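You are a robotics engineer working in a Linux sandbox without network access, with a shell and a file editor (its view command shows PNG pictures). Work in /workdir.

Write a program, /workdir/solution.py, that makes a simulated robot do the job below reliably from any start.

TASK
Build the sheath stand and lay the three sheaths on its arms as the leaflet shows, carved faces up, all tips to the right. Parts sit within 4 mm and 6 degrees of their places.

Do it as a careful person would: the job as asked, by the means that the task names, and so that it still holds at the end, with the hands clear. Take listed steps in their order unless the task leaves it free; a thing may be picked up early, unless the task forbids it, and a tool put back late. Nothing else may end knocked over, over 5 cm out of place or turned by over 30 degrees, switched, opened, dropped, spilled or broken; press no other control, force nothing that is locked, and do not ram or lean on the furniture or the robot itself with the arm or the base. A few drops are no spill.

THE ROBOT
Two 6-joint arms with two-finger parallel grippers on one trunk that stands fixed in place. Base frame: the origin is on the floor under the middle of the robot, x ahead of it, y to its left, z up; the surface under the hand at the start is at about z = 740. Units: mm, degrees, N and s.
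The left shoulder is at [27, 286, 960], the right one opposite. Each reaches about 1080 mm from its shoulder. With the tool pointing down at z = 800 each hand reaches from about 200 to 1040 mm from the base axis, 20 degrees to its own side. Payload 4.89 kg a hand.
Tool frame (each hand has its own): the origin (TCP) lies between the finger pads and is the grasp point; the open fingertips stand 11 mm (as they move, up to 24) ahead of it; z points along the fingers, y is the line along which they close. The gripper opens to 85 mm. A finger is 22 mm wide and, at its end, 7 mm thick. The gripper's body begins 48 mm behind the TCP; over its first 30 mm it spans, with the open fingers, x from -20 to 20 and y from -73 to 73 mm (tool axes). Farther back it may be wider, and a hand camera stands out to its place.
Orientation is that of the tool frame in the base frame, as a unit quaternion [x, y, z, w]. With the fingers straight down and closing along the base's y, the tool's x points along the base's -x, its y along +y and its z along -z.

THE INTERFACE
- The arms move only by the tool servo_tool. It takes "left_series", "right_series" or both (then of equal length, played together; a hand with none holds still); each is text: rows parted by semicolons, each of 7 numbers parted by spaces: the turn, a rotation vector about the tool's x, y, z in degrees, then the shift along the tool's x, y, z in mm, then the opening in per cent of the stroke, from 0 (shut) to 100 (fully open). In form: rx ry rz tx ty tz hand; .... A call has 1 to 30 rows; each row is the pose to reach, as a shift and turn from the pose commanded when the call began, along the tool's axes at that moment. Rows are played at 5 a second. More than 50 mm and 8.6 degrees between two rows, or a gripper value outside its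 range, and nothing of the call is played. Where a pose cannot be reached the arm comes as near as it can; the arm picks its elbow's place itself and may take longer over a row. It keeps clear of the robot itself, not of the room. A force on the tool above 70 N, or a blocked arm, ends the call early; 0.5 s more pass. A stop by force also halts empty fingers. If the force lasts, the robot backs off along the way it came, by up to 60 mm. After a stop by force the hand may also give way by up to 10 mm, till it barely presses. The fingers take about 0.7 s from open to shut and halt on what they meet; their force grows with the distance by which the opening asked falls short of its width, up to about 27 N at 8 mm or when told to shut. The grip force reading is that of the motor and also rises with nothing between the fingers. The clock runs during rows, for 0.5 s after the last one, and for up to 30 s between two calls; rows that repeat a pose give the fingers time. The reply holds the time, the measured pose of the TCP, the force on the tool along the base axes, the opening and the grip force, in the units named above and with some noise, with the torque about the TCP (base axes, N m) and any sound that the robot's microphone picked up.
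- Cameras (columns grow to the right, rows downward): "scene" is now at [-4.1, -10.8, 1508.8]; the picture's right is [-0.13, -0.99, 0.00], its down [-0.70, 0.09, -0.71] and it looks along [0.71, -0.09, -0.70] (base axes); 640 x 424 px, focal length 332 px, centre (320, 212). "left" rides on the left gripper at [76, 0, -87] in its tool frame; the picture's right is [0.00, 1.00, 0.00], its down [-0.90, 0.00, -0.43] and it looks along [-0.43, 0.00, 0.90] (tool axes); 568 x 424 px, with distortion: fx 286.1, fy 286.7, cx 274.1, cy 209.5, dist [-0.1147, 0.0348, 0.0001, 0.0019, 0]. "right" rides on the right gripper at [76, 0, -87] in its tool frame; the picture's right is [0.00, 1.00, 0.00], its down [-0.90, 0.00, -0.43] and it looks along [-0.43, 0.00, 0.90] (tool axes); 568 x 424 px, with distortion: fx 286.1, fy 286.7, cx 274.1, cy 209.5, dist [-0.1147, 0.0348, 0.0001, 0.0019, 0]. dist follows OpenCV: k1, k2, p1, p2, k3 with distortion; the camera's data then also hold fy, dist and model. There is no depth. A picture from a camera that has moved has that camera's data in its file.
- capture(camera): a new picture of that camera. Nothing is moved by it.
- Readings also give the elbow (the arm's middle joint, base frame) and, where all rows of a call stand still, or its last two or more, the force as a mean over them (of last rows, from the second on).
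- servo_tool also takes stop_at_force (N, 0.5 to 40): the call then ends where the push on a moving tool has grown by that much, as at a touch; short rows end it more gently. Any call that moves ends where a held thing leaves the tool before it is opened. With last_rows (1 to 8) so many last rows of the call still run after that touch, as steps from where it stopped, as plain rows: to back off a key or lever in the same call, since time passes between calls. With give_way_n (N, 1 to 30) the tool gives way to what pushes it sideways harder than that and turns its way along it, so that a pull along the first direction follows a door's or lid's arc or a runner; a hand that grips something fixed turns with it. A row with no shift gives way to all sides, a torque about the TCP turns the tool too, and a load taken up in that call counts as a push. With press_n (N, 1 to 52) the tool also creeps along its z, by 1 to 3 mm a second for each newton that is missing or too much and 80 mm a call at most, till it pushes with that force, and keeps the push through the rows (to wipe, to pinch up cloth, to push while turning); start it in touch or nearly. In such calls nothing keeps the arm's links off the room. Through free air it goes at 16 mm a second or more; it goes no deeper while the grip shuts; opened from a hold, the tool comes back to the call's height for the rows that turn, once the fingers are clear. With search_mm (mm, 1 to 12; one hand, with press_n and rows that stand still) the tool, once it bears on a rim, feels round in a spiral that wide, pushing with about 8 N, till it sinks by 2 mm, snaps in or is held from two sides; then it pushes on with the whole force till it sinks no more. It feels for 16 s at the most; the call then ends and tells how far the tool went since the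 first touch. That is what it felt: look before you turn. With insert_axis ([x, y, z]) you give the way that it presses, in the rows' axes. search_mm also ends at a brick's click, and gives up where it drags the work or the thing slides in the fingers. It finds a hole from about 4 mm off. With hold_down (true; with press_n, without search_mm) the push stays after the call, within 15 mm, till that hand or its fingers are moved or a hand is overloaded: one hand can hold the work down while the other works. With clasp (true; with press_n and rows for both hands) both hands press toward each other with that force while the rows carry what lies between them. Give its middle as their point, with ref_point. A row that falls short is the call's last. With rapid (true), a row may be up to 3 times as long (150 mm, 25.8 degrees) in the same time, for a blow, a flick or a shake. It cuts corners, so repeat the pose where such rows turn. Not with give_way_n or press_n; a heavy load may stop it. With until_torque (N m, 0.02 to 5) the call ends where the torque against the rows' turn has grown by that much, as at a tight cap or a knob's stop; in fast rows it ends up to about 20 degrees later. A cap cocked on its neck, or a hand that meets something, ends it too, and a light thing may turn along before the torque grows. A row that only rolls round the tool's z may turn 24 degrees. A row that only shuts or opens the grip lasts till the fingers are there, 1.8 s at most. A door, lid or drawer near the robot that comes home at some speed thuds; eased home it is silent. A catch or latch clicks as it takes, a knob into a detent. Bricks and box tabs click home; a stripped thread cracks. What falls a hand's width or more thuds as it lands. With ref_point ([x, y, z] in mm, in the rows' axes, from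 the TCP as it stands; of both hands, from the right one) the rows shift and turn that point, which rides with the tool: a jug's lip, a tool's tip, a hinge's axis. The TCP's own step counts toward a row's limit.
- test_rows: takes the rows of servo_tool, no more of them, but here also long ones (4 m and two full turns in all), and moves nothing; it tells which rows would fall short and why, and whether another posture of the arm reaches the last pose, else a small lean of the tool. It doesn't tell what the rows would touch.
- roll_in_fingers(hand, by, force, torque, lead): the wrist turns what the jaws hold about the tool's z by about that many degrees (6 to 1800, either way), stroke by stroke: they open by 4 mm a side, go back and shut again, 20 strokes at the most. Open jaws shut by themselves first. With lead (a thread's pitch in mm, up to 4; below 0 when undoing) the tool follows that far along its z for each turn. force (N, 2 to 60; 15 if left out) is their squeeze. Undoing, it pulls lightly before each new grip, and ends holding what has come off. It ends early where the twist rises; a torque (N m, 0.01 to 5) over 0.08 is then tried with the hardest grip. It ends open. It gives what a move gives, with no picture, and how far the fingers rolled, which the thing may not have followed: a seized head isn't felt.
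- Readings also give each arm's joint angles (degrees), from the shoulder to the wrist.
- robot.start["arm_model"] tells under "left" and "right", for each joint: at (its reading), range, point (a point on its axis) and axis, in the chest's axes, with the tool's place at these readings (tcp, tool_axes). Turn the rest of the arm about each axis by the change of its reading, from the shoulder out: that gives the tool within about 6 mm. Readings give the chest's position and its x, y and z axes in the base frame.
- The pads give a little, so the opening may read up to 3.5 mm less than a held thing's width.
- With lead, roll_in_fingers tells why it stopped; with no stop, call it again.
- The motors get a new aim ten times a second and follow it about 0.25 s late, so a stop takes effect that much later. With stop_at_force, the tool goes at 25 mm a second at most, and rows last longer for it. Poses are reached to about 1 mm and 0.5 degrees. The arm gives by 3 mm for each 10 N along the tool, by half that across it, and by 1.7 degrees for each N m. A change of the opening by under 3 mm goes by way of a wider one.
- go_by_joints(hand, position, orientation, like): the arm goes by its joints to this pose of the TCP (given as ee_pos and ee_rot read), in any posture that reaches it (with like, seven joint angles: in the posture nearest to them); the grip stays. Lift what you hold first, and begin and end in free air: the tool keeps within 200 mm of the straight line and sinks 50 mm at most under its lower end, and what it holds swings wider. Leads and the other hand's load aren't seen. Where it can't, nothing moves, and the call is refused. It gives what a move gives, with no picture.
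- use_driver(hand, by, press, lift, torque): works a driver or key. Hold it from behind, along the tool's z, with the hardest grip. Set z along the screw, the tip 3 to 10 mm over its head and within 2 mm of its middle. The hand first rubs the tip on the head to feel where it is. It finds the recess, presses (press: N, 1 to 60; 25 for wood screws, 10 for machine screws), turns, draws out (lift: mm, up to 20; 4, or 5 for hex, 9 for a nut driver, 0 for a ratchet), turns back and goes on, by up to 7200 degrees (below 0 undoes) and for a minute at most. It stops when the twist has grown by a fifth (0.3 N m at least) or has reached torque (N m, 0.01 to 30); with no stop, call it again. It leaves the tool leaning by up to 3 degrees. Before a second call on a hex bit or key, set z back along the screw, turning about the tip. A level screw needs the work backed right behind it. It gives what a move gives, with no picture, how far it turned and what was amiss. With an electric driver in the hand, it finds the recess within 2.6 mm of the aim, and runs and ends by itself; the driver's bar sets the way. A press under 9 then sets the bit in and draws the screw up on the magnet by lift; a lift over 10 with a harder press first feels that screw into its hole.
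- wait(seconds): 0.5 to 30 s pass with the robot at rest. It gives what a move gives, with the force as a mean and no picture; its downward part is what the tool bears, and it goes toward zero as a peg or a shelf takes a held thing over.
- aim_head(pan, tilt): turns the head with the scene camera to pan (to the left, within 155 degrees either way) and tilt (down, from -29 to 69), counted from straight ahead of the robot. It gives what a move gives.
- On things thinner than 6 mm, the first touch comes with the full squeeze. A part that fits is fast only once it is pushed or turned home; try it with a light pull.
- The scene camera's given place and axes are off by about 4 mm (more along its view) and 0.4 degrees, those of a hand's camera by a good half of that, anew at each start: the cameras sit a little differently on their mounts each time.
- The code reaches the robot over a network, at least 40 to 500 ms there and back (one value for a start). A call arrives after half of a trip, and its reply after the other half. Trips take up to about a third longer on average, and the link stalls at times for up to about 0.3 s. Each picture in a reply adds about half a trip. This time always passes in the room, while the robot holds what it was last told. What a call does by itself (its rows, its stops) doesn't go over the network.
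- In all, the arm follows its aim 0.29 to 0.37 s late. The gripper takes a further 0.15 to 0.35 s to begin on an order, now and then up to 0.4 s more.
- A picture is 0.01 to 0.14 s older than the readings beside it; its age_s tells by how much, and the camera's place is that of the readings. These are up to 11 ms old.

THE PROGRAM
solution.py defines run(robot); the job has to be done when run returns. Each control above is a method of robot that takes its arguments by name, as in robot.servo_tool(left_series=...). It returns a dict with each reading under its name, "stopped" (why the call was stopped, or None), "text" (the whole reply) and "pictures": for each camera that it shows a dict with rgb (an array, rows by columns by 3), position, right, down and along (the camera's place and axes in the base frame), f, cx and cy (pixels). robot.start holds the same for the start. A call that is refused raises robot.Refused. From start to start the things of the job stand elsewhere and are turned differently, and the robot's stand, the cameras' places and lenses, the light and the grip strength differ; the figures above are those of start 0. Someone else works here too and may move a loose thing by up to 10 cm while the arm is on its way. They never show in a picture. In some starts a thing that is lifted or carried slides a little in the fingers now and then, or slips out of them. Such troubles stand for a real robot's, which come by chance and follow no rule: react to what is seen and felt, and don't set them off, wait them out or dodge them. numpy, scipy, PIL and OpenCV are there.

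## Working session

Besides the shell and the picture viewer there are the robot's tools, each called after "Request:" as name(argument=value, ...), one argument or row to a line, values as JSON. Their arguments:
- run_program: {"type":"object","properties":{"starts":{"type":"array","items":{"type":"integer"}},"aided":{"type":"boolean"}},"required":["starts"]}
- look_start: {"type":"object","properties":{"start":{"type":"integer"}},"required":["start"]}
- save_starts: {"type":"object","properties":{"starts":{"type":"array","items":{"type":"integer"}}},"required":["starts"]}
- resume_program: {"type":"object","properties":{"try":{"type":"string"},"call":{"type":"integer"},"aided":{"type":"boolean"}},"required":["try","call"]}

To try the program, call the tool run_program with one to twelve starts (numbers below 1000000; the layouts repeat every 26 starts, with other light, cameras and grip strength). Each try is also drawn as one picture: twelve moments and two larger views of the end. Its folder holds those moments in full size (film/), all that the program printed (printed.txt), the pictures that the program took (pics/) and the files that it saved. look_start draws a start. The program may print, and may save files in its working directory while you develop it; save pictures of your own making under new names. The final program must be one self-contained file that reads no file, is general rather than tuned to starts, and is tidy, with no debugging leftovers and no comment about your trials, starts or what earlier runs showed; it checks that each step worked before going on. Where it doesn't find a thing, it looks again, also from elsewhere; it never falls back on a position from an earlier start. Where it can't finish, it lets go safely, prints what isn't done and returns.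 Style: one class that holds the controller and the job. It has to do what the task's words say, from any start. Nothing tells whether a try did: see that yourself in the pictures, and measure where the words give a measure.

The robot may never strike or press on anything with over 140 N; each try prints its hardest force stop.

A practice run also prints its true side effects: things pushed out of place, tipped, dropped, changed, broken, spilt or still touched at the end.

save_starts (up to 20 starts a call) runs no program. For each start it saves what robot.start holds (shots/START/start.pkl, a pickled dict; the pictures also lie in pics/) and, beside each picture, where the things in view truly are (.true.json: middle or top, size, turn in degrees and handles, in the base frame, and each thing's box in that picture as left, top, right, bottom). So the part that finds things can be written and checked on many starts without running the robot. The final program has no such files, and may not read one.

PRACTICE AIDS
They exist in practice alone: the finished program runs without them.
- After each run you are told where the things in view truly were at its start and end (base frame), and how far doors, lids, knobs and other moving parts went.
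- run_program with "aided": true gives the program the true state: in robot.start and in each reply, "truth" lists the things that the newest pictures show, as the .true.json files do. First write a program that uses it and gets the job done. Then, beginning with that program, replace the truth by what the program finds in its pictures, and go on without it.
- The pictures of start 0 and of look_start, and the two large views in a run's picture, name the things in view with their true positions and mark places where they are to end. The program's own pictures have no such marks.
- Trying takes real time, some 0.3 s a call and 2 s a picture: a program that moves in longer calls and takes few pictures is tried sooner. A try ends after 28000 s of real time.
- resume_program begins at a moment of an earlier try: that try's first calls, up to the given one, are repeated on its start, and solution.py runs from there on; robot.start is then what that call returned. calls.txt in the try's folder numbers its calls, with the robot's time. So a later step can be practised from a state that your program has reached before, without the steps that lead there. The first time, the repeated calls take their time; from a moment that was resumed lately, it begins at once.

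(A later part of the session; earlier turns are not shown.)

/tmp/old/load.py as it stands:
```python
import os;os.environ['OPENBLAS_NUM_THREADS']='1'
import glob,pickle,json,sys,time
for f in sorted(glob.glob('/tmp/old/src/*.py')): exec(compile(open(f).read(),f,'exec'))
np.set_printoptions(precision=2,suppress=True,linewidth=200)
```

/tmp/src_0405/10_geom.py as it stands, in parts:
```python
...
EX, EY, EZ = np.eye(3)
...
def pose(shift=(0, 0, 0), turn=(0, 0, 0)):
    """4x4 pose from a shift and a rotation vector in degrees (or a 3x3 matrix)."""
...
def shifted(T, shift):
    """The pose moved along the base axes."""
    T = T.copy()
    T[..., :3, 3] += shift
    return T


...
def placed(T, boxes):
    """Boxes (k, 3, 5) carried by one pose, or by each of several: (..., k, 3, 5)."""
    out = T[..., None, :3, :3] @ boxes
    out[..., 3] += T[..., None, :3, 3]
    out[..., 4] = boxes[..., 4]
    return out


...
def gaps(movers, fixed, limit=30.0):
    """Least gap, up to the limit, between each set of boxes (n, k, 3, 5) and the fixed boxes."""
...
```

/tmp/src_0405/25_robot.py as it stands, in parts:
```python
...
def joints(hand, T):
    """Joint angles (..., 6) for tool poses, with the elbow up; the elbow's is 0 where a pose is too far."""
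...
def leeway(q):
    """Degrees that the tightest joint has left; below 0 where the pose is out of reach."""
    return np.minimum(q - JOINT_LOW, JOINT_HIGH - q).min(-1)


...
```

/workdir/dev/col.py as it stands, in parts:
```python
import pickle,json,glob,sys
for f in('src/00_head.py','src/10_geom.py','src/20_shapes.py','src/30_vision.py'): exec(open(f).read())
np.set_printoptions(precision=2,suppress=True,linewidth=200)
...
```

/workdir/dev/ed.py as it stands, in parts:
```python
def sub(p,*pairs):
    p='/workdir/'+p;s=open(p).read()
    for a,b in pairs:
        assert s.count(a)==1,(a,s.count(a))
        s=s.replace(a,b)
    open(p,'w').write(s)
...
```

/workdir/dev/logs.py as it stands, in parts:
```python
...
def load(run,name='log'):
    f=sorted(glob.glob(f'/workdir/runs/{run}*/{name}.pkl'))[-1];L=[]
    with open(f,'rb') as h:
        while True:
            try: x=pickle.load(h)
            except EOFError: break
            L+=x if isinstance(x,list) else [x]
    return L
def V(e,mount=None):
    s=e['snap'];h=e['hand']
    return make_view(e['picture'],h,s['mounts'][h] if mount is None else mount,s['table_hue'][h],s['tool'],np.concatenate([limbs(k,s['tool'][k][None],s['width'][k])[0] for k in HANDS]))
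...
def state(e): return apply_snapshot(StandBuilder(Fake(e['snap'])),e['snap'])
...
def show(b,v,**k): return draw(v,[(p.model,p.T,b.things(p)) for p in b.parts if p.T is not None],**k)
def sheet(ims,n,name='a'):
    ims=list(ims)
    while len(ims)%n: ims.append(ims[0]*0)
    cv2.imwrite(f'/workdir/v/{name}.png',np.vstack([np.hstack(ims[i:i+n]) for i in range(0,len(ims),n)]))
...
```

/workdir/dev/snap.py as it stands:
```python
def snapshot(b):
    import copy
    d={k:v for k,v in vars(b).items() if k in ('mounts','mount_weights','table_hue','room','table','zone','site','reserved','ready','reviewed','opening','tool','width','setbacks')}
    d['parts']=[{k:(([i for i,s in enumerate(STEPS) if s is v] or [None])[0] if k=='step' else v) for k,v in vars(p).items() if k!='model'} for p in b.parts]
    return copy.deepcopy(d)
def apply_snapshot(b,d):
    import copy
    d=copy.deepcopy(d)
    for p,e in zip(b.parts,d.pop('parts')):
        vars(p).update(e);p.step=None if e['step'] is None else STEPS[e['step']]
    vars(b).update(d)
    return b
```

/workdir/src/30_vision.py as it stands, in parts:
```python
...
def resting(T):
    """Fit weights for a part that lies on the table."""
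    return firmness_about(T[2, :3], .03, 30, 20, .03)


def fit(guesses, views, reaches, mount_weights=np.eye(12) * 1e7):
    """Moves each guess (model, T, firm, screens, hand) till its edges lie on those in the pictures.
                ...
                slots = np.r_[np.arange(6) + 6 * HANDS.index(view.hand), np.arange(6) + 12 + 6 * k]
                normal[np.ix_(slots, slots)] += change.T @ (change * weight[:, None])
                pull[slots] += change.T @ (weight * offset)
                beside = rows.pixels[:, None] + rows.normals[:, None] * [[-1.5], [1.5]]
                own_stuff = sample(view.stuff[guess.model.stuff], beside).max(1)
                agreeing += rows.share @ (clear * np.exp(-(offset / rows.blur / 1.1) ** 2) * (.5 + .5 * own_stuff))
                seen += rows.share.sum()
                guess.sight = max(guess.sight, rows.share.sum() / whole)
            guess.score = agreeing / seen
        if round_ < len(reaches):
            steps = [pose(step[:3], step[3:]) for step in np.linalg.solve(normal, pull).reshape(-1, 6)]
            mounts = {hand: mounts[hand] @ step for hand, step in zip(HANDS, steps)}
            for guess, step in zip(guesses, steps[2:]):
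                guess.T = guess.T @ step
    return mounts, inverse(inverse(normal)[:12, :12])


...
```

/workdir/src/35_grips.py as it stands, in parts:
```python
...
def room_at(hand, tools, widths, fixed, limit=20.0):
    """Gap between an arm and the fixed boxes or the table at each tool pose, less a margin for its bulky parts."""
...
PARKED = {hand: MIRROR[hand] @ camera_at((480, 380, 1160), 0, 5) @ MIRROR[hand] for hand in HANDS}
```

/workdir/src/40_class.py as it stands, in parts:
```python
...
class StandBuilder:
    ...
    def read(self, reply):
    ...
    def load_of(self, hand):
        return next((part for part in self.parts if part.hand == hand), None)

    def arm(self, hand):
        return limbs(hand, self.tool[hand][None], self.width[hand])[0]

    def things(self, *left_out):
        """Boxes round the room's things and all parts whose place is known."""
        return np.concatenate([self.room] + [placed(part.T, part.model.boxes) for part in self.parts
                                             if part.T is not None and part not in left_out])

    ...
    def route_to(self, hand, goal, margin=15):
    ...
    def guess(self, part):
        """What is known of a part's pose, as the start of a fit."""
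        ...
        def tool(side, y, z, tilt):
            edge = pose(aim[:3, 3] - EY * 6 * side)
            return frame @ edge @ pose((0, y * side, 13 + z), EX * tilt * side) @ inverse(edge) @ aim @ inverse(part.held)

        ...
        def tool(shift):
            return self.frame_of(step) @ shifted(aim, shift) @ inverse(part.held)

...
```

```bash
cd /workdir; cat dev/logs.py dev/dbg.py dev/ed.py build.sh dev/load.py; grep -n "" runs/023_start127/printed.txt | cut -c1-220 | sed -n 1,90p
```

```text
exec(open('/workdir/dev/load.py').read());exec(open('/workdir/dev/snap.py').read())
def load(run,name='log'):
    f=sorted(glob.glob(f'/workdir/runs/{run}*/{name}.pkl'))[-1];L=[]
    with open(f,'rb') as h:
        while True:
            try: x=pickle.load(h)
            except EOFError: break
            L+=x if isinstance(x,list) else [x]
    return L
def V(e,mount=None):
    s=e['snap'];h=e['hand']
    return make_view(e['picture'],h,s['mounts'][h] if mount is None else mount,s['table_hue'][h],s['tool'],np.concatenate([limbs(k,s['tool'][k][None],s['width'][k])[0] for k in HANDS]))
class Fake:
    def __init__(s,snap):
        s.start={}
        for h in HANDS: s.start.update({h+'_ee_pos':snap['tool'][h][:3,3],h+'_ee_rot':Rotation.from_matrix(snap['tool'][h][:3,:3]).as_quat(),h+'_grip_width':snap['width'][h],h+'_contact_force':[0,0,0]})
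def state(e): return apply_snapshot(StandBuilder(Fake(e['snap'])),e['snap'])
def draw(v,items,scale=2,gain=1.2,crop=None):
    im=cv2.resize(np.clip(v.rgb[:,:,::-1]*gain,0,255).astype('u1'),None,fx=scale,fy=scale,interpolation=cv2.INTER_CUBIC)
    for model,T,screens in items:
        i=edges_seen(model,T,v.T[:3,3],np.concatenate([screens,v.body]))[0]
        if not len(i): continue
        for p in (project(v,carry(inverse(v.T)@T,model.points[i]))+.5)*scale-.5:
            if np.abs(p).max()<9999: cv2.circle(im,(int(round(p[0])),int(round(p[1]))),0 if scale<2 else 1,(0,255,0),-1)
    return im
def show(b,v,**k): return draw(v,[(p.model,p.T,b.things(p)) for p in b.parts if p.T is not None],**k)
def sheet(ims,n,name='a'):
    ims=list(ims)
    while len(ims)%n: ims.append(ims[0]*0)
    cv2.imwrite(f'/workdir/v/{name}.png',np.vstack([np.hstack(ims[i:i+n]) for i in range(0,len(ims),n)]))
def lines(v,segs,at,half=55,scale=9,gain=1.1):
    im=cv2.resize(np.clip((v.rgb[:,:,::-1]/255.)**.6*255*gain,0,255).astype('u1'),None,fx=scale,fy=scale,interpolation=cv2.INTER_CUBIC)
    for T,a,b in segs:
        Q=carry(inverse(v.T)@T,np.linspace(a,b,8))
        if Q[:,2].min()<10: continue
        P=(project(v,Q)+.5)*scale-.5
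        cv2.polylines(im,[np.round(P*8).astype(np.int32)],False,(0,255,0),1,cv2.LINE_AA,3)
    c=np.clip(project(v,carry(inverse(v.T),at)),half,np.array([568,424])-half).astype(int)
    return im[(c[1]-half)*scale:(c[1]+half)*scale,(c[0]-half)*scale:(c[0]+half)*scale]
def segs_of(v,model,T,screens):
    i=edges_seen(model,T,v.T[:3,3],np.concatenate([screens,v.body]))[0]
    return [(T,model.points[k]-model.along[k]*.6,model.points[k]+model.along[k]*.6) for k in i]

import pickle,time,traceback
def say(*a): print(*a,flush=True)
np.set_printoptions(precision=2,suppress=True,linewidth=250)
_fit=fit
LAST=Record(guesses=[])
def fit(guesses,*a,**k):
    r=_fit(guesses,*a,**k);LAST.guesses=guesses;return r
_refit=refit
def refit(*a):
    g=_refit(*a);LAST.best=g.score;return g
_ff=find_fallen
def find_fallen(model,views,screens,lump):
    r=_ff(model,views,screens,lump);b=sorted(r,key=lambda g:-g.score)[:1];say('   FALLEN lump',len(lump),lump.mean(0),[(round(g.score,2),g.T[:3,3],g.T[2,:3]) for g in b]);return r
_carved=carved
def carved(*a):
    r=_carved(*a);say('     carved',r);return r
def scores(): return ' '.join([f'{g.score:.2f}/{g.sight:.1f}' for g in LAST.guesses if g.sight>.3][:6])
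class Tap:
    def __init__(s,robot): s.r=robot;s.start=robot.start;s.Refused=robot.Refused;s.n=0;s.last=None
    def __getattr__(s,name):
        def call(**k):
            s.n+=1;r=getattr(s.r,name)(**k)
            if name=='capture': s.last=r
            return r
        return call
class Dbg(StandBuilder):
    def __init__(s,robot):
        s.truth=[];s.k=0;super().__init__(Tap(robot))
    def at(s): return f"[{s.reply['t']:.0f}s c{s.robot.n} v{s.k} cpu{time.process_time():.0f}]"
    def view(s,hand):
        v=super().view(hand);r=s.robot.last;s.truth=r.get('truth') or [];s.k+=1
        pickle.dump(dict(picture=r['pictures'][hand],hand=hand,truth=r.get('truth'),t=s.reply['t'],snap=snapshot(s),call=s.robot.n),open('log.pkl','ab'))
        return v
    def advance(s):
        pickle.dump(dict(call=s.robot.n,snap=snapshot(s),v=s.k),open('marks.pkl','ab'))
        try: super().advance()
        except (RuntimeError,s.robot.Refused) as e:
            say('!!!',s.at(),e,[f.name for f in traceback.extract_tb(e.__traceback__)][1:],scores());raise
        except Exception: say(traceback.format_exc());raise
    def recover(s):
        try: super().recover()
        except RuntimeError as e: say('!!! in recover',s.at(),e,[f.name for f in traceback.extract_tb(e.__traceback__)][1:]);raise
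        except Exception: say(traceback.format_exc());raise
    def look_for(s,part):
        say('   LOOK FOR',part.name,part.last,s.at());super().look_for(part)
        say('   FOUND',s.at(),None if part.T is None else (part.T[:3,3],part.T[2,:3]),scores())
        if part.T is not None: s.tell(part)
    def nudge(s,part):
        say('   NUDGE',part.name,part.T[:3,3],s.at());super().nudge(part);say('   NUDGED',part.T is None,part.last)
    def shift_stand(s,move,fixed):
        say('   SHIFT',move,s.base.T[:3,3],s.at());r=super().shift_stand(move,fixed);say('   SHIFTED',r,s.base.T[:3,3],s.reply['stopped']);return r
    def survey(s):
        super().survey();say('survey',s.at(),'missing',[p.name for p in s.missing()],'mounts',*[np.r_[M[:3,3],turn_of(M)] for M in s.mounts.values()],'leaflet',s.room[0][:,3])
    def mount(s,step):
        say('MOUNT',step.name,step.seat[:3,3],s.at());super().mount(step)
    def set_down(s,part,goals):
        say('SET DOWN',part.name,s.at());super().set_down(part,goals)
        if part.T is not None: say('   down at',part.T[:3,3],turn_of(part.T),scores());s.tell(part)
    def slide_base(s,plan):
        say('SLIDE',plan.move,plan.hand,s.at());super().slide_base(plan)
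        if s.base.T is not None: say('   slid to',s.base.T[:3,3],turn_of(s.base.T),'wanted',plan.poses[-1][:3,3],turn_of(plan.poses[-1]),scores());s.tell(s.base)
    def rock_in(s,part,step,aim):
        super().rock_in(part,step,aim);D=inverse(s.frame_of(step)@step.seat)@part.T;say('     rocked',D[:3,3],s.reply['stopped'] and 'STOP')
    def close_on(s,hand,part,place,grip,width):
        say('  close',hand,part.name,s.at(),'grip',grip[:3,3],grip[:3,2],grip[:3,1],scores());s.tell(part)
        super().close_on(hand,part,place,grip,width);say('     width',s.width[hand],'want',round(width,1),'F',s.reply[hand+'_contact_force'])
    def push(s,hand,shift,force,mm=1.5):
        a=s.tool[hand];r=super().push(hand,shift,force,mm)
        if r or np.linalg.norm(shift)<26: say('     push',round(np.linalg.norm(shift),1),'went',round(apart(a,s.tool[hand])[0],1),'STOP' if r else '','F',s.reply[hand+'_contact_force'])
        return r
    def check_hold(s,part,views):
        a=part.held;r=super().check_hold(part,views);say('     hold',r,f'{LAST.best:.2f}','moved',(inverse(a)@part.held)[:3,3],turn_of(inverse(a)@part.held));return r
    def align(s,part,step):
        super().align(part,step);D=inverse(s.frame_of(step)@step.seat)@part.T
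        say('   align',s.at(),scores(),'part',D[:3,3],turn_of(D));s.tell(part)
    def inspect(s,steps,views):
        super().inspect(steps,views);say('   inspect',s.at(),scores())
        for st in steps:
            p=s.sitter(st)
            if p: say('     ',p.name,p.sits,getattr(p,'miss',np.zeros(0)).ravel(),turn_of(inverse(s.base.T@p.seat)@p.T));s.tell(p,True)
    def lose(s,part):
        say('   LOST',part.name,s.at(),scores());super().lose(part)
    def tell(s,part,seat=False):
        near=[t for t in s.truth if part.name.split()[0] in t['name'].split() and np.linalg.norm(part.T[:3,3]-t['centre'])<25]
        for t in sorted(near,key=lambda t:np.linalg.norm(part.T[:3,3]-t['centre']))[:1]:
            extra=[]
            for b in s.truth:
                if seat and b['name']=='stand base': extra=['true off seat',carry(inverse(pose(b['centre'],EZ*b['yaw'])),np.array(t['centre'],float))-part.seat[:3,3],'dyaw',t['yaw']-b['yaw']]
            say('        truth-mine',t['centre']-part.T[:3,3],'tilt',t['tilt'],*extra)
def records(path):
    L=[]
    with open(path,'rb') as h:
        while True:
            try: L.append(pickle.load(h))
            except EOFError: return L
def restore(robot,run,call):
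    import glob
    d=sorted(glob.glob(f'/workdir/runs/{run}*'))[-1]
    m=[m for m in records(d+'/marks.pkl') if m['call']==call][-1];e=records(d+'/log.pkl')[0]
    if 'left_ee_pos' not in robot.start: robot.start=robot.wait(seconds=.5)
    b=apply_snapshot(Dbg(robot),m['snap']);b.read(robot.start);b.robot.n=call
    b.lens=make_view(e['picture'],e['hand'],np.eye(4),None,b.tool,b.arm('left'))
    return b
def run(robot): Dbg(robot).run()
def sub(p,*pairs):
    p='/workdir/'+p;s=open(p).read()
    for a,b in pairs:
        assert s.count(a)==1,(a,s.count(a))
        s=s.replace(a,b)
    open(p,'w').write(s)
def swap(path,a,b,new):
    s=open('/workdir/'+path).read();i=s.index(a);j=s.index(b,i);open('/workdir/'+path,'w').write(s[:i]+new+s[j:])
C='src/40_class.py'
#!/bin/sh
# ./build.sh            final file;  ./build.sh dbg [extra.py]   with logging
cd /workdir; cat src/*.py > solution.py
[ "$1" = dbg ] && cat dev/snap.py dev/dbg.py $2 >> solution.py
python3 -m py_compile solution.py && rm -rf __pycache__
import os;os.environ['OPENBLAS_NUM_THREADS']='1'
import glob,pickle,json,sys,time
for f in sorted(glob.glob('/workdir/src/*.py')): exec(compile(open(f).read(),f,'exec'))
np.set_printoptions(precision=2,suppress=True,linewidth=200)
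1:survey [25s c16 v8 cpu73] missing [] mounts [ 0.89  1.18 -1.53  0.1  -0.12 -0.2 ] [ 0.28 -2.04  0.34 -0.1   0.08 -0.17] leaflet [1118.73  -56.1   875.88]
2:SET DOWN finial [25s c16 v8 cpu77]
3:  close right finial [58s c18 v9 cpu80] grip [-0.   -4.92 13.53] [ 0.    0.34 -0.94] [-1.  0.  0.] 0.63/1.0 0.64/1.0 0.62/1.0 0.62/1.0 0.63/1.0 0.62/1.0
4:     width 21.1 want 22 F [0.3, -0.1, 0.5]
5:     hold True 0.58 moved [-0.03 -3.74  2.79] [-0.01 -0.    0.  ]
6:     push 21.0 went 18.7  F [-1.8, -0.6, 4.2]
7:   down at [ 662.76 -200.66  754.5 ] [ -0.     0.   -92.07] 0.87/0.4 0.76/0.8 0.76/1.0 0.79/1.0 0.57/1.0 0.69/0.3
8:MOUNT upright [-75.  28. 107.] [83s c30 v11 cpu84]
9:  close left upright [90s c32 v12 cpu88] grip [-14.43   0.     8.33] [ 0.87  0.   -0.5 ] [0. 1. 0.] 0.88/0.8 0.68/0.9 0.68/0.9 0.75/0.8 0.75/0.8 0.88/0.8
10:     width 53.7 want 54 F [-0.1, -0.7, 1.0]
11:     hold True 0.80 moved [0.21 0.03 0.56] [-0.05  0.03  0.03]
12:   align [113s c41 v14 cpu93] 0.81/0.6 0.84/0.7 part [-2.35 -0.56 36.63] [0.08 0.08 0.4 ]
13:     push 23.7 went 22.7  F [1.7, 0.5, 1.9]
14:     hold True 0.81 moved [-0.11  0.08  0.06] [0.12 0.15 0.03]
15:   align [124s c48 v16 cpu94] 0.82/0.6 0.82/0.6 part [-0.37 -0.68  0.65] [ 0.32 -0.32  0.04]
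16:   inspect [129s c52 v18 cpu95] 0.87/0.6
17:      upright True [-0.   -0.52  0.02] [-0.21 -0.1   0.2 ]
18:MOUNT upright [ 75.  28. 107.] [129s c52 v18 cpu95]
19:  close left upright [136s c54 v19 cpu101] grip [ 11.61   0.   -15.  ] [-1.  0. -0.] [ 0. -1.  0.] 0.83/1.0 0.67/0.9 0.67/0.9 0.67/1.0 0.67/1.0 0.83/1.0
20:     width 53.9 want 54 F [0.3, -1.0, 0.3]
21:   LOST upright [157s c62 v19 cpu101] 0.83/1.0 0.67/0.9 0.67/0.9 0.67/1.0 0.67/1.0 0.83/1.0
22:!!! [157s c62 v19 cpu101] the upright slipped out of the fingers ['advance', 'mount', 'mount', 'fetch', 'hand_over', 'travel', 'follow', 'servo'] 0.83/1.0 0.67/0.9 0.67/0.9 0.67/1.0 0.67/1.0 0.83/1.0
23:Trouble: the upright slipped out of the fingers
24:   LOOK FOR upright [690.21 211.74 838.46] [165s c66 v19 cpu101]
25:   FALLEN lump 8101 [711.25 264.79 765.74] [(np.float64(0.79), array([717.67, 263.69, 749.4 ]), array([1., 0., 0.]))]
26:   FALLEN lump 498 [623.35 302.34 866.49] [(np.float64(0.24), array([607.04, 354.73, 942.39]), array([ 0.58,  0.26, -0.78]))]
27:   FOUND [175s c74 v23 cpu199] (array([717.29, 263.87, 750.  ]), array([-1.,  0.,  0.])) 0.77/1.0
28:MOUNT upright [ 75.  28. 107.] [175s c74 v23 cpu199]
29:  close left upright [207s c76 v24 cpu204] grip [-13.21   0.    -2.33] [0.98 0.   0.17] [0. 1. 0.] 0.77/0.9 0.69/0.9 0.69/0.9 0.77/0.9 0.77/0.9 0.77/0.9
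30:     width 53.9 want 54 F [0.4, -0.7, -1.9]
31:     hold True 0.59 moved [0.37 0.08 0.78] [ 0.06 -0.01  0.01]
32:  close right upright [227s c84 v26 cpu208] grip [  0.   -11.58  49.21] [ 0.    0.94 -0.34] [-1.  0.  0.] 0.17/0.5 0.10/0.7 0.18/0.7 0.12/0.7 0.58/0.8 0.17/0.7
33:     width 19.9 want 20 F [-0.8, -2.0, -0.5]
34:     hold True 0.63 moved [-0.16  3.38 -4.77] [ 2.75 -0.03 -0.16]
35:   align [251s c94 v28 cpu213] 0.66/0.6 0.80/0.6 part [-2.07  4.46 30.27] [ 2.82  0.19 -0.09]
36:     push 23.1 went 22.5  F [0.3, 1.3, -0.5]
37:     hold True 0.67 moved [-0.05 -0.12 -0.25] [ 0.34 -0.01 -0.01]
38:   align [259s c99 v30 cpu214] 0.67/0.6 0.82/0.6 part [ 1.34 -0.2  -0.15] [ 0.19 -0.06  0.58]
39:   inspect [264s c103 v32 cpu215] 0.61/0.8
40:      upright True [ 1.4   0.58 -0.02] [-0.06 -0.06  0.41]
41:MOUNT rail [  0.   42.1 195.7] [264s c103 v32 cpu215]
42:  close left rail [270s c105 v33 cpu219] grip [-5.58  0.   15.32] [ 0.34  0.   -0.94] [ 0. -1.  0.] 0.92/0.9 0.90/0.8 0.90/0.8 0.90/0.9 0.90/0.9 0.92/0.9
43:     width 11.9 want 12 F [0.2, -0.8, 1.1]
44:     hold True 0.71 moved [ 0.17 -0.12 -0.15] [ 0.17 -0.22 -0.49]
45:   align [297s c114 v35 cpu227] 0.75/0.9 0.90/0.9 0.48/0.8 part [ 0.88  3.07 40.81] [ 0.05 -0.35 -0.22]
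46:     push 29.5 went 5.6 STOP F [1.1, -0.5, 0.1]
47:     push 29.7 went 3.5 STOP F [-0.9, -0.4, -0.4]
48:     hold True 0.74 moved [0.08 0.01 0.04] [ 0.08 -0.4   0.03]
49:   align [315s c128 v37 cpu229] 0.76/0.9 0.89/0.9 0.52/0.8 part [ 0.85  0.17 28.79] [ 0.26 -0.26 -0.1 ]
50:     push 30.6 went 4.1 STOP F [-0.9, 0.7, 0.8]
51:     push 30.2 went 6.2 STOP F [0.2, 0.8, 1.9]
52:     hold True 0.75 moved [-0.12 -0.02 -0.04] [ 0.09 -0.07  0.04]
53:   align [328s c137 v39 cpu231] 0.77/0.9 0.88/0.9 0.48/0.8 part [ 0.45  0.16 29.45] [ 0.15 -0.12 -0.27]
54:     push 29.2 went 5.8 STOP F [0.0, 0.9, -0.3]
55:     push 30.7 went 7.4 STOP F [1.0, 0.4, 1.0]
56:     hold True 0.78 moved [-0.16 -0.02  0.13] [ 0.08 -0.61 -0.  ]
57:   align [346s c150 v41 cpu233] 0.79/0.9 0.89/0.8 0.49/0.8 part [-0.55 -1.04 28.09] [ 0.42 -0.59  0.04]
58:     push 29.8 went 3.1 STOP F [0.7, -0.1, 0.1]
59:     push 29.6 went 3.1 STOP F [-0.4, 0.0, 0.7]
60:     hold True 0.78 moved [ 0.4   0.07 -0.31] [0.04 0.06 0.15]
61:   align [361s c162 v43 cpu235] 0.78/0.9 0.89/0.8 0.48/0.8 part [-1.7   0.04 30.17] [ 0.54 -0.04  0.17]
62:     push 28.4 went 5.0 STOP F [0.8, -0.2, 2.2]
63:     push 29.2 went 6.1 STOP F [0.4, 0.6, 1.0]
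64:     hold True 0.77 moved [-0.36 -0.03  0.34] [ 0.08 -0.31 -0.06]
65:   align [373s c170 v45 cpu237] 0.78/0.9 0.89/0.9 0.49/0.8 part [-0.09  0.22 29.36] [ 0.2  -0.31  0.03]
66:     push 29.8 went 3.7 STOP F [0.2, 0.3, 1.7]
67:     push 30.0 went 3.4 STOP F [-0.2, 0.0, 0.4]
68:     hold True 0.78 moved [ 0.21 -0.   -0.01] [ 0.05 -0.01  0.03]
69:   align [388s c181 v47 cpu239] 0.79/0.9 0.89/0.9 0.49/0.8 part [ 1.54  0.23 28.67] [-0.17  0.28 -0.33]
70:     push 29.7 went 4.3 STOP F [-0.5, -0.6, -1.1]
71:     push 28.3 went 6.1 STOP F [-0.7, 0.8, 2.4]
72:!!! [408s c193 v47 cpu239] the rail does not go in ['advance', 'mount', 'mount', 'bring', 'insert'] 0.79/0.9 0.89/0.9 0.49/0.8
73:Trouble: the rail does not go in
74:MOUNT rail [  0.   42.1 195.7] [412s c195 v47 cpu239]
75:     hold True 0.75 moved [ 0.54 -0.03 -0.72] [ 0.05 -0.81 -0.01]
76:   align [421s c199 v49 cpu245] 0.75/0.9 0.88/0.9 0.51/0.9 part [-0.22  1.22 40.43] [ 0.08 -1.15 -0.22]
77:     push 29.3 went 3.4 STOP F [0.7, 0.6, 0.2]
78:     push 29.9 went 7.6 STOP F [-0.7, -0.7, 0.8]
79:     hold True 0.77 moved [ 0.08 -0.05  0.25] [ 0.07 -0.7  -0.11]
80:   align [433s c207 v51 cpu247] 0.78/0.9 0.89/0.9 0.53/0.9 part [-0.12 -0.22 30.14] [ 0.08 -0.47 -0.22]
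81:     push 29.7 went 6.4 STOP F [-0.8, -0.1, 1.2]
82:     push 29.0 went 6.4 STOP F [-0.6, -0.1, 1.3]
83:     hold True 0.78 moved [-0.27 -0.03  0.09] [ 0.05 -0.57  0.  ]
84:   align [446s c216 v53 cpu249] 0.79/0.9 0.89/0.8 0.53/0.9 part [ 1.16  0.51 28.38] [ 0.31 -0.91 -0.  ]
85:     push 31.4 went 6.5 STOP F [-0.8, 1.0, -0.6]
86:     push 30.0 went 6.6 STOP F [-0.3, 0.5, 0.7]
87:     hold True 0.77 moved [0.   0.07 0.03] [-0.01 -0.61  0.16]
88:   align [460s c226 v55 cpu251] 0.78/0.9 0.89/0.8 0.53/0.9 part [-0.81 -0.42 30.04] [-0.04 -0.39 -0.08]
89:     push 30.3 went 4.2 STOP F [-0.3, 0.2, 0.2]
90:     push 29.9 went 5.8 STOP F [0.1, 0.4, 0.6]
```

```bash
cd /workdir; cat > dev/t.py <<'E'
exec(open('/workdir/dev/logs.py').read())
L=load('023_start127')
ims=[]
for k in (19,20,21,22,23,24):
    e=L[k];v=V(e);b=state(e)
    if k<23: b=state(L[23])
    ims.append(show(b,v,scale=1.4))
sheet(ims,2)
E
python3 dev/t.py
```

```text
(no output)
```

View /workdir/v/a.png

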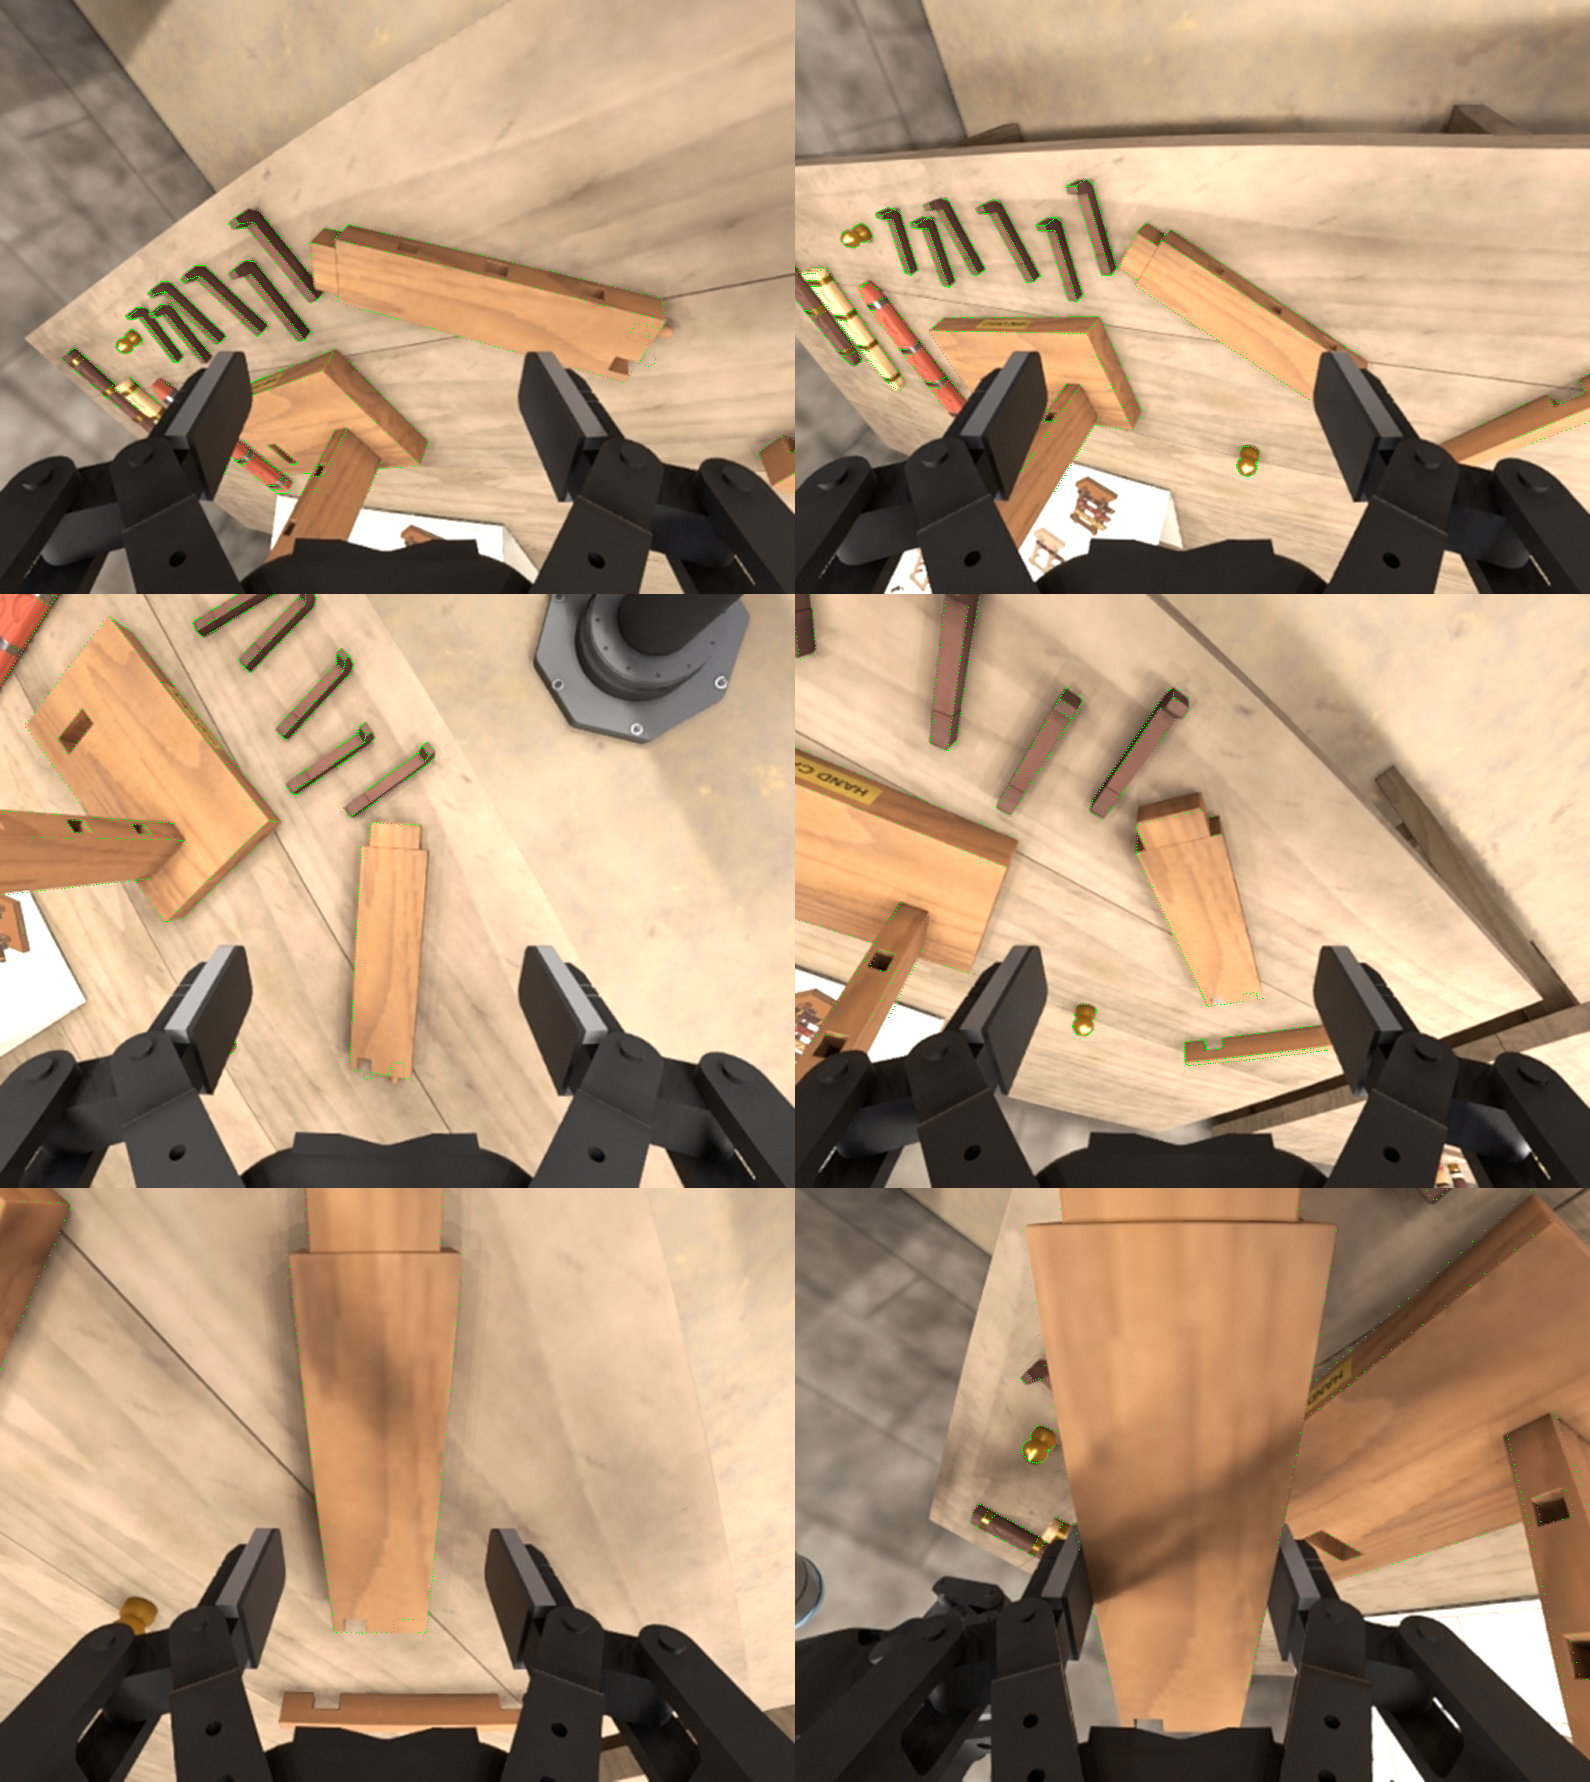

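```bash
cd /workdir; python3 - <<'E'
exec(open('/workdir/dev/ed.py').read())
sub('src/30_vision.py',("            guess.score = agreeing / seen\n","            guess.score, guess.seen = agreeing / seen, seen\n"))
E
cat > dev/t.py <<'E'
exec(open('/workdir/dev/logs.py').read())
out=[]
for run in sys.argv[1:]:
    L=load(run)
    for k,e in enumerate(L[:48]):
        if k<8: continue
        b=state(e);v=None
        for p in b.parts[1:3]:
            if p.T is None: continue
            v=v or V(e)
            g=b.guess(p);f=b.guess(p);f.T=f.T@pose(turn=EZ*180)
            if not(p.hand or p.step): f.firm=resting(f.T)
            fit([g,f],[v],(5,4,3,2,2))
            if g.sight>.15 and max(g.score,f.score)>.35:
                out.append((run,k,p.number,'hand' if p.hand else 'seat' if p.step else 'lie',g.sight,g.score,f.score,g.seen,f.seen))
pickle.dump(out,open(f'/tmp/flip_{sys.argv[1]}.pkl','wb'))
E
python3 dev/t.py 023_start127 023_start108 023_start115 023_start116 023_start117 023_start118 & python3 dev/t.py 023_start119 023_start121 023_start122 023_start123 023_start124 023_start128; wait
cat > /tmp/a.py <<'E'
import pickle,glob,numpy as np
np.set_printoptions(precision=1,suppress=True,linewidth=200)
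O=sum([pickle.load(open(f,'rb')) for f in glob.glob('/tmp/flip_*.pkl')],[])
bad=[o for o in O if o[0]=='023_start127' and o[2]==2 and o[1]>=23];good=[o for o in O if o not in bad]
for c in (.25,.35,.45,.55):
    d=lambda o:(o[5]-c)*o[7]-(o[6]-c)*o[8]
    print(c)
    for w in ('lie','hand','seat'):
        x=np.array([d(o) for o in good if o[3]==w]);print('  ',w,len(x),np.percentile(x,(0,1,5,25,50,75,100)))
    print('   bad',np.array([d(o) for o in bad]))
print([(o[1],o[3]) for o in bad])
E
python3 /tmp/a.py
```

```text
0.25
   lie 85 [-9.6 -1.6 -0.   6.3 12.  23.6 35.1]
   hand 124 [-57.9  -9.4  -0.8   0.   14.   21.2  42.5]
   seat 409 [-23.2 -21.8  -0.3   7.9  15.1  29.2  53.8]
   bad [ 9.8 34.5 13.5 71.8 45.7 55.9 51.8 50.  52.2 51.8 52.9 53.7]
0.35
   lie 85 [-9.6 -1.6 -0.   7.1 11.9 26.9 35.4]
   hand 124 [-61.  -13.6  -2.    0.   11.6  17.6  39.8]
   seat 409 [-25.8 -24.4  -0.    6.3  14.6  26.   49.5]
   bad [ 7.7 31.1 12.8 70.9 41.8 51.5 47.4 45.8 47.7 47.6 48.6 49.3]
0.45
   lie 85 [-9.6 -1.6 -0.   7.9 12.6 30.  39.2]
   hand 124 [-64.1 -17.8  -5.1   0.    8.1  13.9  37.1]
   seat 409 [-28.5 -27.   -0.8   4.8  12.7  24.2  49.1]
   bad [ 5.5 27.8 12.1 70.1 37.9 47.  43.1 41.5 43.2 43.3 44.4 44.9]
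0.55
   lie 85 [-9.6 -2.  -0.   8.3 12.5 30.8 43.1]
   hand 124 [-67.2 -22.   -8.3   0.    5.   10.6  34.4]
   seat 409 [-31.2 -29.6  -3.1   3.1  11.1  22.1  51.5]
   bad [ 3.3 24.4 11.4 69.2 34.  42.5 38.7 37.2 38.7 39.1 40.1 40.5]
[(24, 'seat'), (25, 'seat'), (27, 'seat'), (29, 'seat'), (31, 'seat'), (34, 'seat'), (36, 'seat'), (38, 'seat'), (40, 'seat'), (42, 'seat'), (44, 'seat'), (46, 'seat')]
```

```bash
cd /workdir; sed -i 's/o\[2\]==2 and/o[2]==1 and/' /tmp/a.py; cat >> /tmp/a.py <<'E'
c=.3
for o in good:
    if (o[5]-c)*o[7]-(o[6]-c)*o[8]<-.5: print(o[:4],np.round(np.array(o[4:])*(100,100,100,1,1)))
E
python3 /tmp/a.py
```

```text
0.25
   lie 84 [-0.  -0.   0.   6.3 12.1 23.6 35.1]
   hand 119 [-57.9  -2.2  -0.    0.   15.   21.6  42.5]
   seat 404 [-1.  -0.2  1.3  8.4 17.6 30.3 71.8]
   bad [ -9.6  -1.3  -9.4  -9.    1.1  -9.3  -7.6 -11.9 -19.8 -23.1 -20.7 -22.5 -21.  -23.2 -19.9 -20.7 -18.8 -21.8 -19.9 -22.7 -18.8 -21.3 -16.4]
0.35
   lie 84 [-0.  -0.   0.   7.6 12.  26.9 35.4]
   hand 119 [-61.   -4.   -0.8   0.   11.9  18.   39.8]
   seat 404 [-2.6 -0.   0.8  7.  16.4 27.1 70.9]
   bad [ -9.6  -0.9 -13.6 -13.2  -2.  -13.3 -10.9 -17.  -18.1 -25.8 -19.2 -25.1 -19.9 -25.7 -18.8 -23.3 -17.8 -24.4 -18.4 -25.2 -17.3 -23.9 -14.6]
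0.45
   lie 84 [-0.  -0.   0.   7.9 12.6 30.1 39.2]
   hand 119 [-64.1  -7.7  -1.7   0.    9.   14.   37.1]
   seat 404 [-5.2 -0.6  0.9  5.4 14.7 24.7 70.1]
   bad [ -9.6  -0.5 -17.9 -17.3  -5.2 -17.2 -14.2 -22.1 -16.4 -28.5 -17.8 -27.6 -18.7 -28.1 -17.7 -26.  -16.7 -27.1 -16.8 -27.7 -15.8 -26.5 -12.8]
0.55
   lie 84 [-0.6 -0.1 -0.   8.5 12.8 31.3 43.1]
   hand 119 [-67.2 -11.4  -2.3   0.    6.   10.8  34.4]
   seat 404 [-7.9 -2.5  0.3  3.5 12.9 23.  69.2]
   bad [ -9.6  -0.1 -22.2 -21.5  -8.3 -21.2 -17.5 -27.2 -14.7 -31.2 -16.3 -30.2 -17.5 -30.6 -16.7 -28.7 -15.6 -29.7 -15.2 -30.1 -14.2 -29.2 -11. ]
[(23, 'lie'), (24, 'hand'), (25, 'hand'), (27, 'hand'), (28, 'hand'), (29, 'hand'), (30, 'seat'), (31, 'seat'), (33, 'seat'), (34, 'seat'), (35, 'seat'), (36, 'seat'), (37, 'seat'), (38, 'seat'), (39, 'seat'), (40, 'seat'), (41, 'seat'), (42, 'seat'), (43, 'seat'), (44, 'seat'), (45, 'seat'), (46, 'seat'), (47, 'seat')]
('023_start121', 11, 1, 'hand') [25. 89. 90. 50. 53.]
('023_start122', 19, 1, 'hand') [ 55.  59.  76. 116.  79.]
('023_start124', 16, 2, 'hand') [41. 83. 85. 80. 78.]
('023_start128', 18, 1, 'hand') [ 66.  48.  83. 219. 188.]
('023_start128', 31, 1, 'seat') [22. 88. 88. 52. 54.]
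('023_start117', 36, 1, 'seat') [ 40.  69.  78. 150. 124.]
('023_start117', 37, 1, 'seat') [ 51.  44.  45. 175. 164.]
```

```bash
cd /workdir; grep -n "!!!\|MOUNT\|SET DOWN" runs/023_start127/printed.txt | cut -c1-220 | sed -n 6,30p; cat dev/snap.py; cat dev/plan.py
```

```text
41:MOUNT rail [  0.   42.1 195.7] [264s c103 v32 cpu215]
72:!!! [408s c193 v47 cpu239] the rail does not go in ['advance', 'mount', 'mount', 'bring', 'insert'] 0.79/0.9 0.89/0.9 0.49/0.8
74:MOUNT rail [  0.   42.1 195.7] [412s c195 v47 cpu239]
103:!!! [519s c267 v61 cpu257] the rail does not go in ['advance', 'mount', 'mount', 'bring', 'insert'] 0.78/0.9 0.89/0.9 0.53/0.9
105:SET DOWN rail [523s c269 v61 cpu260]
106:!!! in recover [523s c269 v61 cpu280] no way to let the rail go ['recover', 'empty_hands', 'shed']
107:MOUNT rail [  0.   42.1 195.7] [523s c269 v61 cpu280]
108:!!! [523s c269 v61 cpu298] no free way for the left arm ['advance', 'mount', 'mount', 'fetch', 'hand_over', 'travel'] 0.78/0.9 0.89/0.9 0.53/0.9
110:SET DOWN rail [554s c270 v61 cpu301]
111:!!! in recover [554s c270 v61 cpu321] no way to let the rail go ['recover', 'empty_hands', 'shed']
112:MOUNT rail [  0.   42.1 195.7] [554s c270 v61 cpu321]
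113:!!! [554s c270 v61 cpu340] no free way for the left arm ['advance', 'mount', 'mount', 'fetch', 'hand_over', 'travel'] 0.78/0.9 0.89/0.9 0.53/0.9
115:SET DOWN rail [585s c271 v61 cpu344]
116:!!! in recover [585s c271 v61 cpu361] no way to let the rail go ['recover', 'empty_hands', 'shed']
117:MOUNT rail [  0.   42.1 195.7] [585s c271 v61 cpu361]
118:!!! [585s c271 v61 cpu380] no free way for the left arm ['advance', 'mount', 'mount', 'fetch', 'hand_over', 'travel'] 0.78/0.9 0.89/0.9 0.53/0.9
120:SET DOWN rail [616s c272 v61 cpu383]
121:!!! in recover [616s c272 v61 cpu406] no way to let the rail go ['recover', 'empty_hands', 'shed']
122:MOUNT rail [  0.   42.1 195.7] [616s c272 v61 cpu406]
123:!!! [616s c272 v61 cpu427] no free way for the left arm ['advance', 'mount', 'mount', 'fetch', 'hand_over', 'travel'] 0.78/0.9 0.89/0.9 0.53/0.9
125:SET DOWN rail [647s c273 v61 cpu430]
126:!!! in recover [647s c273 v61 cpu450] no way to let the rail go ['recover', 'empty_hands', 'shed']
127:MOUNT rail [  0.   42.1 195.7] [647s c273 v61 cpu450]
128:!!! [647s c273 v61 cpu468] no free way for the left arm ['advance', 'mount', 'mount', 'fetch', 'hand_over', 'travel'] 0.78/0.9 0.89/0.9 0.53/0.9
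130:SET DOWN rail [678s c274 v61 cpu472]
def snapshot(b):
    import copy
    d={k:v for k,v in vars(b).items() if k in ('mounts','mount_weights','table_hue','room','table','zone','site','reserved','ready','reviewed','opening','tool','width','setbacks')}
    d['parts']=[{k:(([i for i,s in enumerate(STEPS) if s is v] or [None])[0] if k=='step' else v) for k,v in vars(p).items() if k!='model'} for p in b.parts]
    return copy.deepcopy(d)
def apply_snapshot(b,d):
    import copy
    d=copy.deepcopy(d)
    for p,e in zip(b.parts,d.pop('parts')):
        vars(p).update(e);p.step=None if e['step'] is None else STEPS[e['step']]
    vars(b).update(d)
    return b
def topview(b,extra=(),name='a'):
    im=np.full((760,1500,3),255,'u1')
    def dr(B,col):
        for C in corners_of(np.array(B)):
            P=np.stack([750-C[:,1],1230-C[:,0]],1);cv2.polylines(im,[cv2.convexHull(P.astype(np.int32))],True,col,1)
    dr(b.room,(0,0,0))
    if len(b.reserved): dr(b.reserved,(200,200,200))
    for p in b.parts:
        if p.T is not None: dr(placed(p.T,p.model.boxes),(0,0,200) if p.hand else (160,80,0))
    for h in HANDS: dr(b.arm(h),(0,160,0))
    for B in extra: dr(B,(200,0,200))
    cv2.imwrite(f'/workdir/v/{name}.png',im);return im
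def failed(n,k=0):
    r=MockRobot(n);b=mocked(StandBuilder)(r,n);apply_snapshot(b,pickle.load(open(f'/tmp/fail{n}.pkl','rb'))[k]);r.T=dict(b.tool);r.w=dict(b.width);b.n=0;return b
```

```bash
cd /workdir; cat > dev/t.py <<'E'
exec(open('/workdir/dev/logs.py').read());exec(open('/workdir/dev/plan.py').read())
M=load('023_start127','marks');b=state(M[-1])
hand='left';part=b.load_of(hand);print(part.name,part.T,b.tool[hand],joints(hand,b.tool[hand]),b.width,b.opening)
start=b.tool[hand];fixed=np.concatenate([b.things(part),b.arm('right')])
load_=placed(part.held,part.model.boxes)
for s in (0,10,30,60,130):
    t=shifted(start,EZ*s)[None]
    print(s,room_at(hand,t,b.width[hand],fixed),gaps(placed(t,load_),fixed,20),leeway(joints(hand,t)))
print([ (p.name,gaps(placed(part.T,part.model.boxes)[None],placed(p.T,p.model.boxes),20)) for p in b.parts[:3]])
t0=time.time()
for m in (15,5,1): print(m,b.route_to(hand,PARKED[hand],m) is not None,time.time()-t0)
E
python3 dev/t.py; sed -n 100,104p runs/023_start127/printed.txt | cut -c1-200; sed -n 265,275p runs/023_start127/calls.txt | cut -c1-300
```

```text
rail [[  0.18   0.98  -0.   873.96]
 [ -0.98   0.18  -0.     7.37]
 [ -0.     0.     1.   990.55]
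 [  0.     0.     0.     1.  ]] [[   0.18   -0.98    0.02  873.8 ]
 [  -0.95   -0.18   -0.27   11.1 ]
 [   0.27    0.02   -0.96 1005.6 ]
 [   0.      0.      0.      1.  ]] [ 14.33  66.41   8.86  80.54  75.47 115.32] {'left': 11.9, 'right': 33.4} {'left': 0, 'right': 32.9}
0 [-99.] [14.85] [-8.14]
10 [-99.] [17.29] [-17.]
30 [-99.] [20.] [-17.]
60 [-99.] [20.] [-17.]
130 [-99.] [20.] [-17.]
[('base', array([20.])), ('upright', array([14.85])), ('upright', array([14.99]))]
15 False 0.518298864364624
5 False 1.3121695518493652
1 False 2.0748531818389893
   align [501s c256 v61 cpu257] 0.78/0.9 0.89/0.9 0.53/0.9 part [ 1.47 -0.16 28.69] [-0.12 -0.15 -0.15]
     push 31.0 went 6.8 STOP F [-0.3, -0.2, -0.6]
     push 28.5 went 2.5 STOP F [-0.6, -0.4, 0.5]
!!! [519s c267 v61 cpu257] the rail does not go in ['advance', 'mount', 'mount', 'bring', 'insert'] 0.78/0.9 0.89/0.9 0.53/0.9
Trouble: the rail does not go in
265 516.0 s servo_tool
266 517.2 s servo_tool
267 518.8 s servo_tool
268 519.7 s servo_tool
269 522.8 s servo_tool
270 553.7 s servo_tool
271 584.7 s servo_tool
272 615.8 s servo_tool
273 646.7 s servo_tool
274 677.7 s servo_tool
275 708.7 s servo_tool
```

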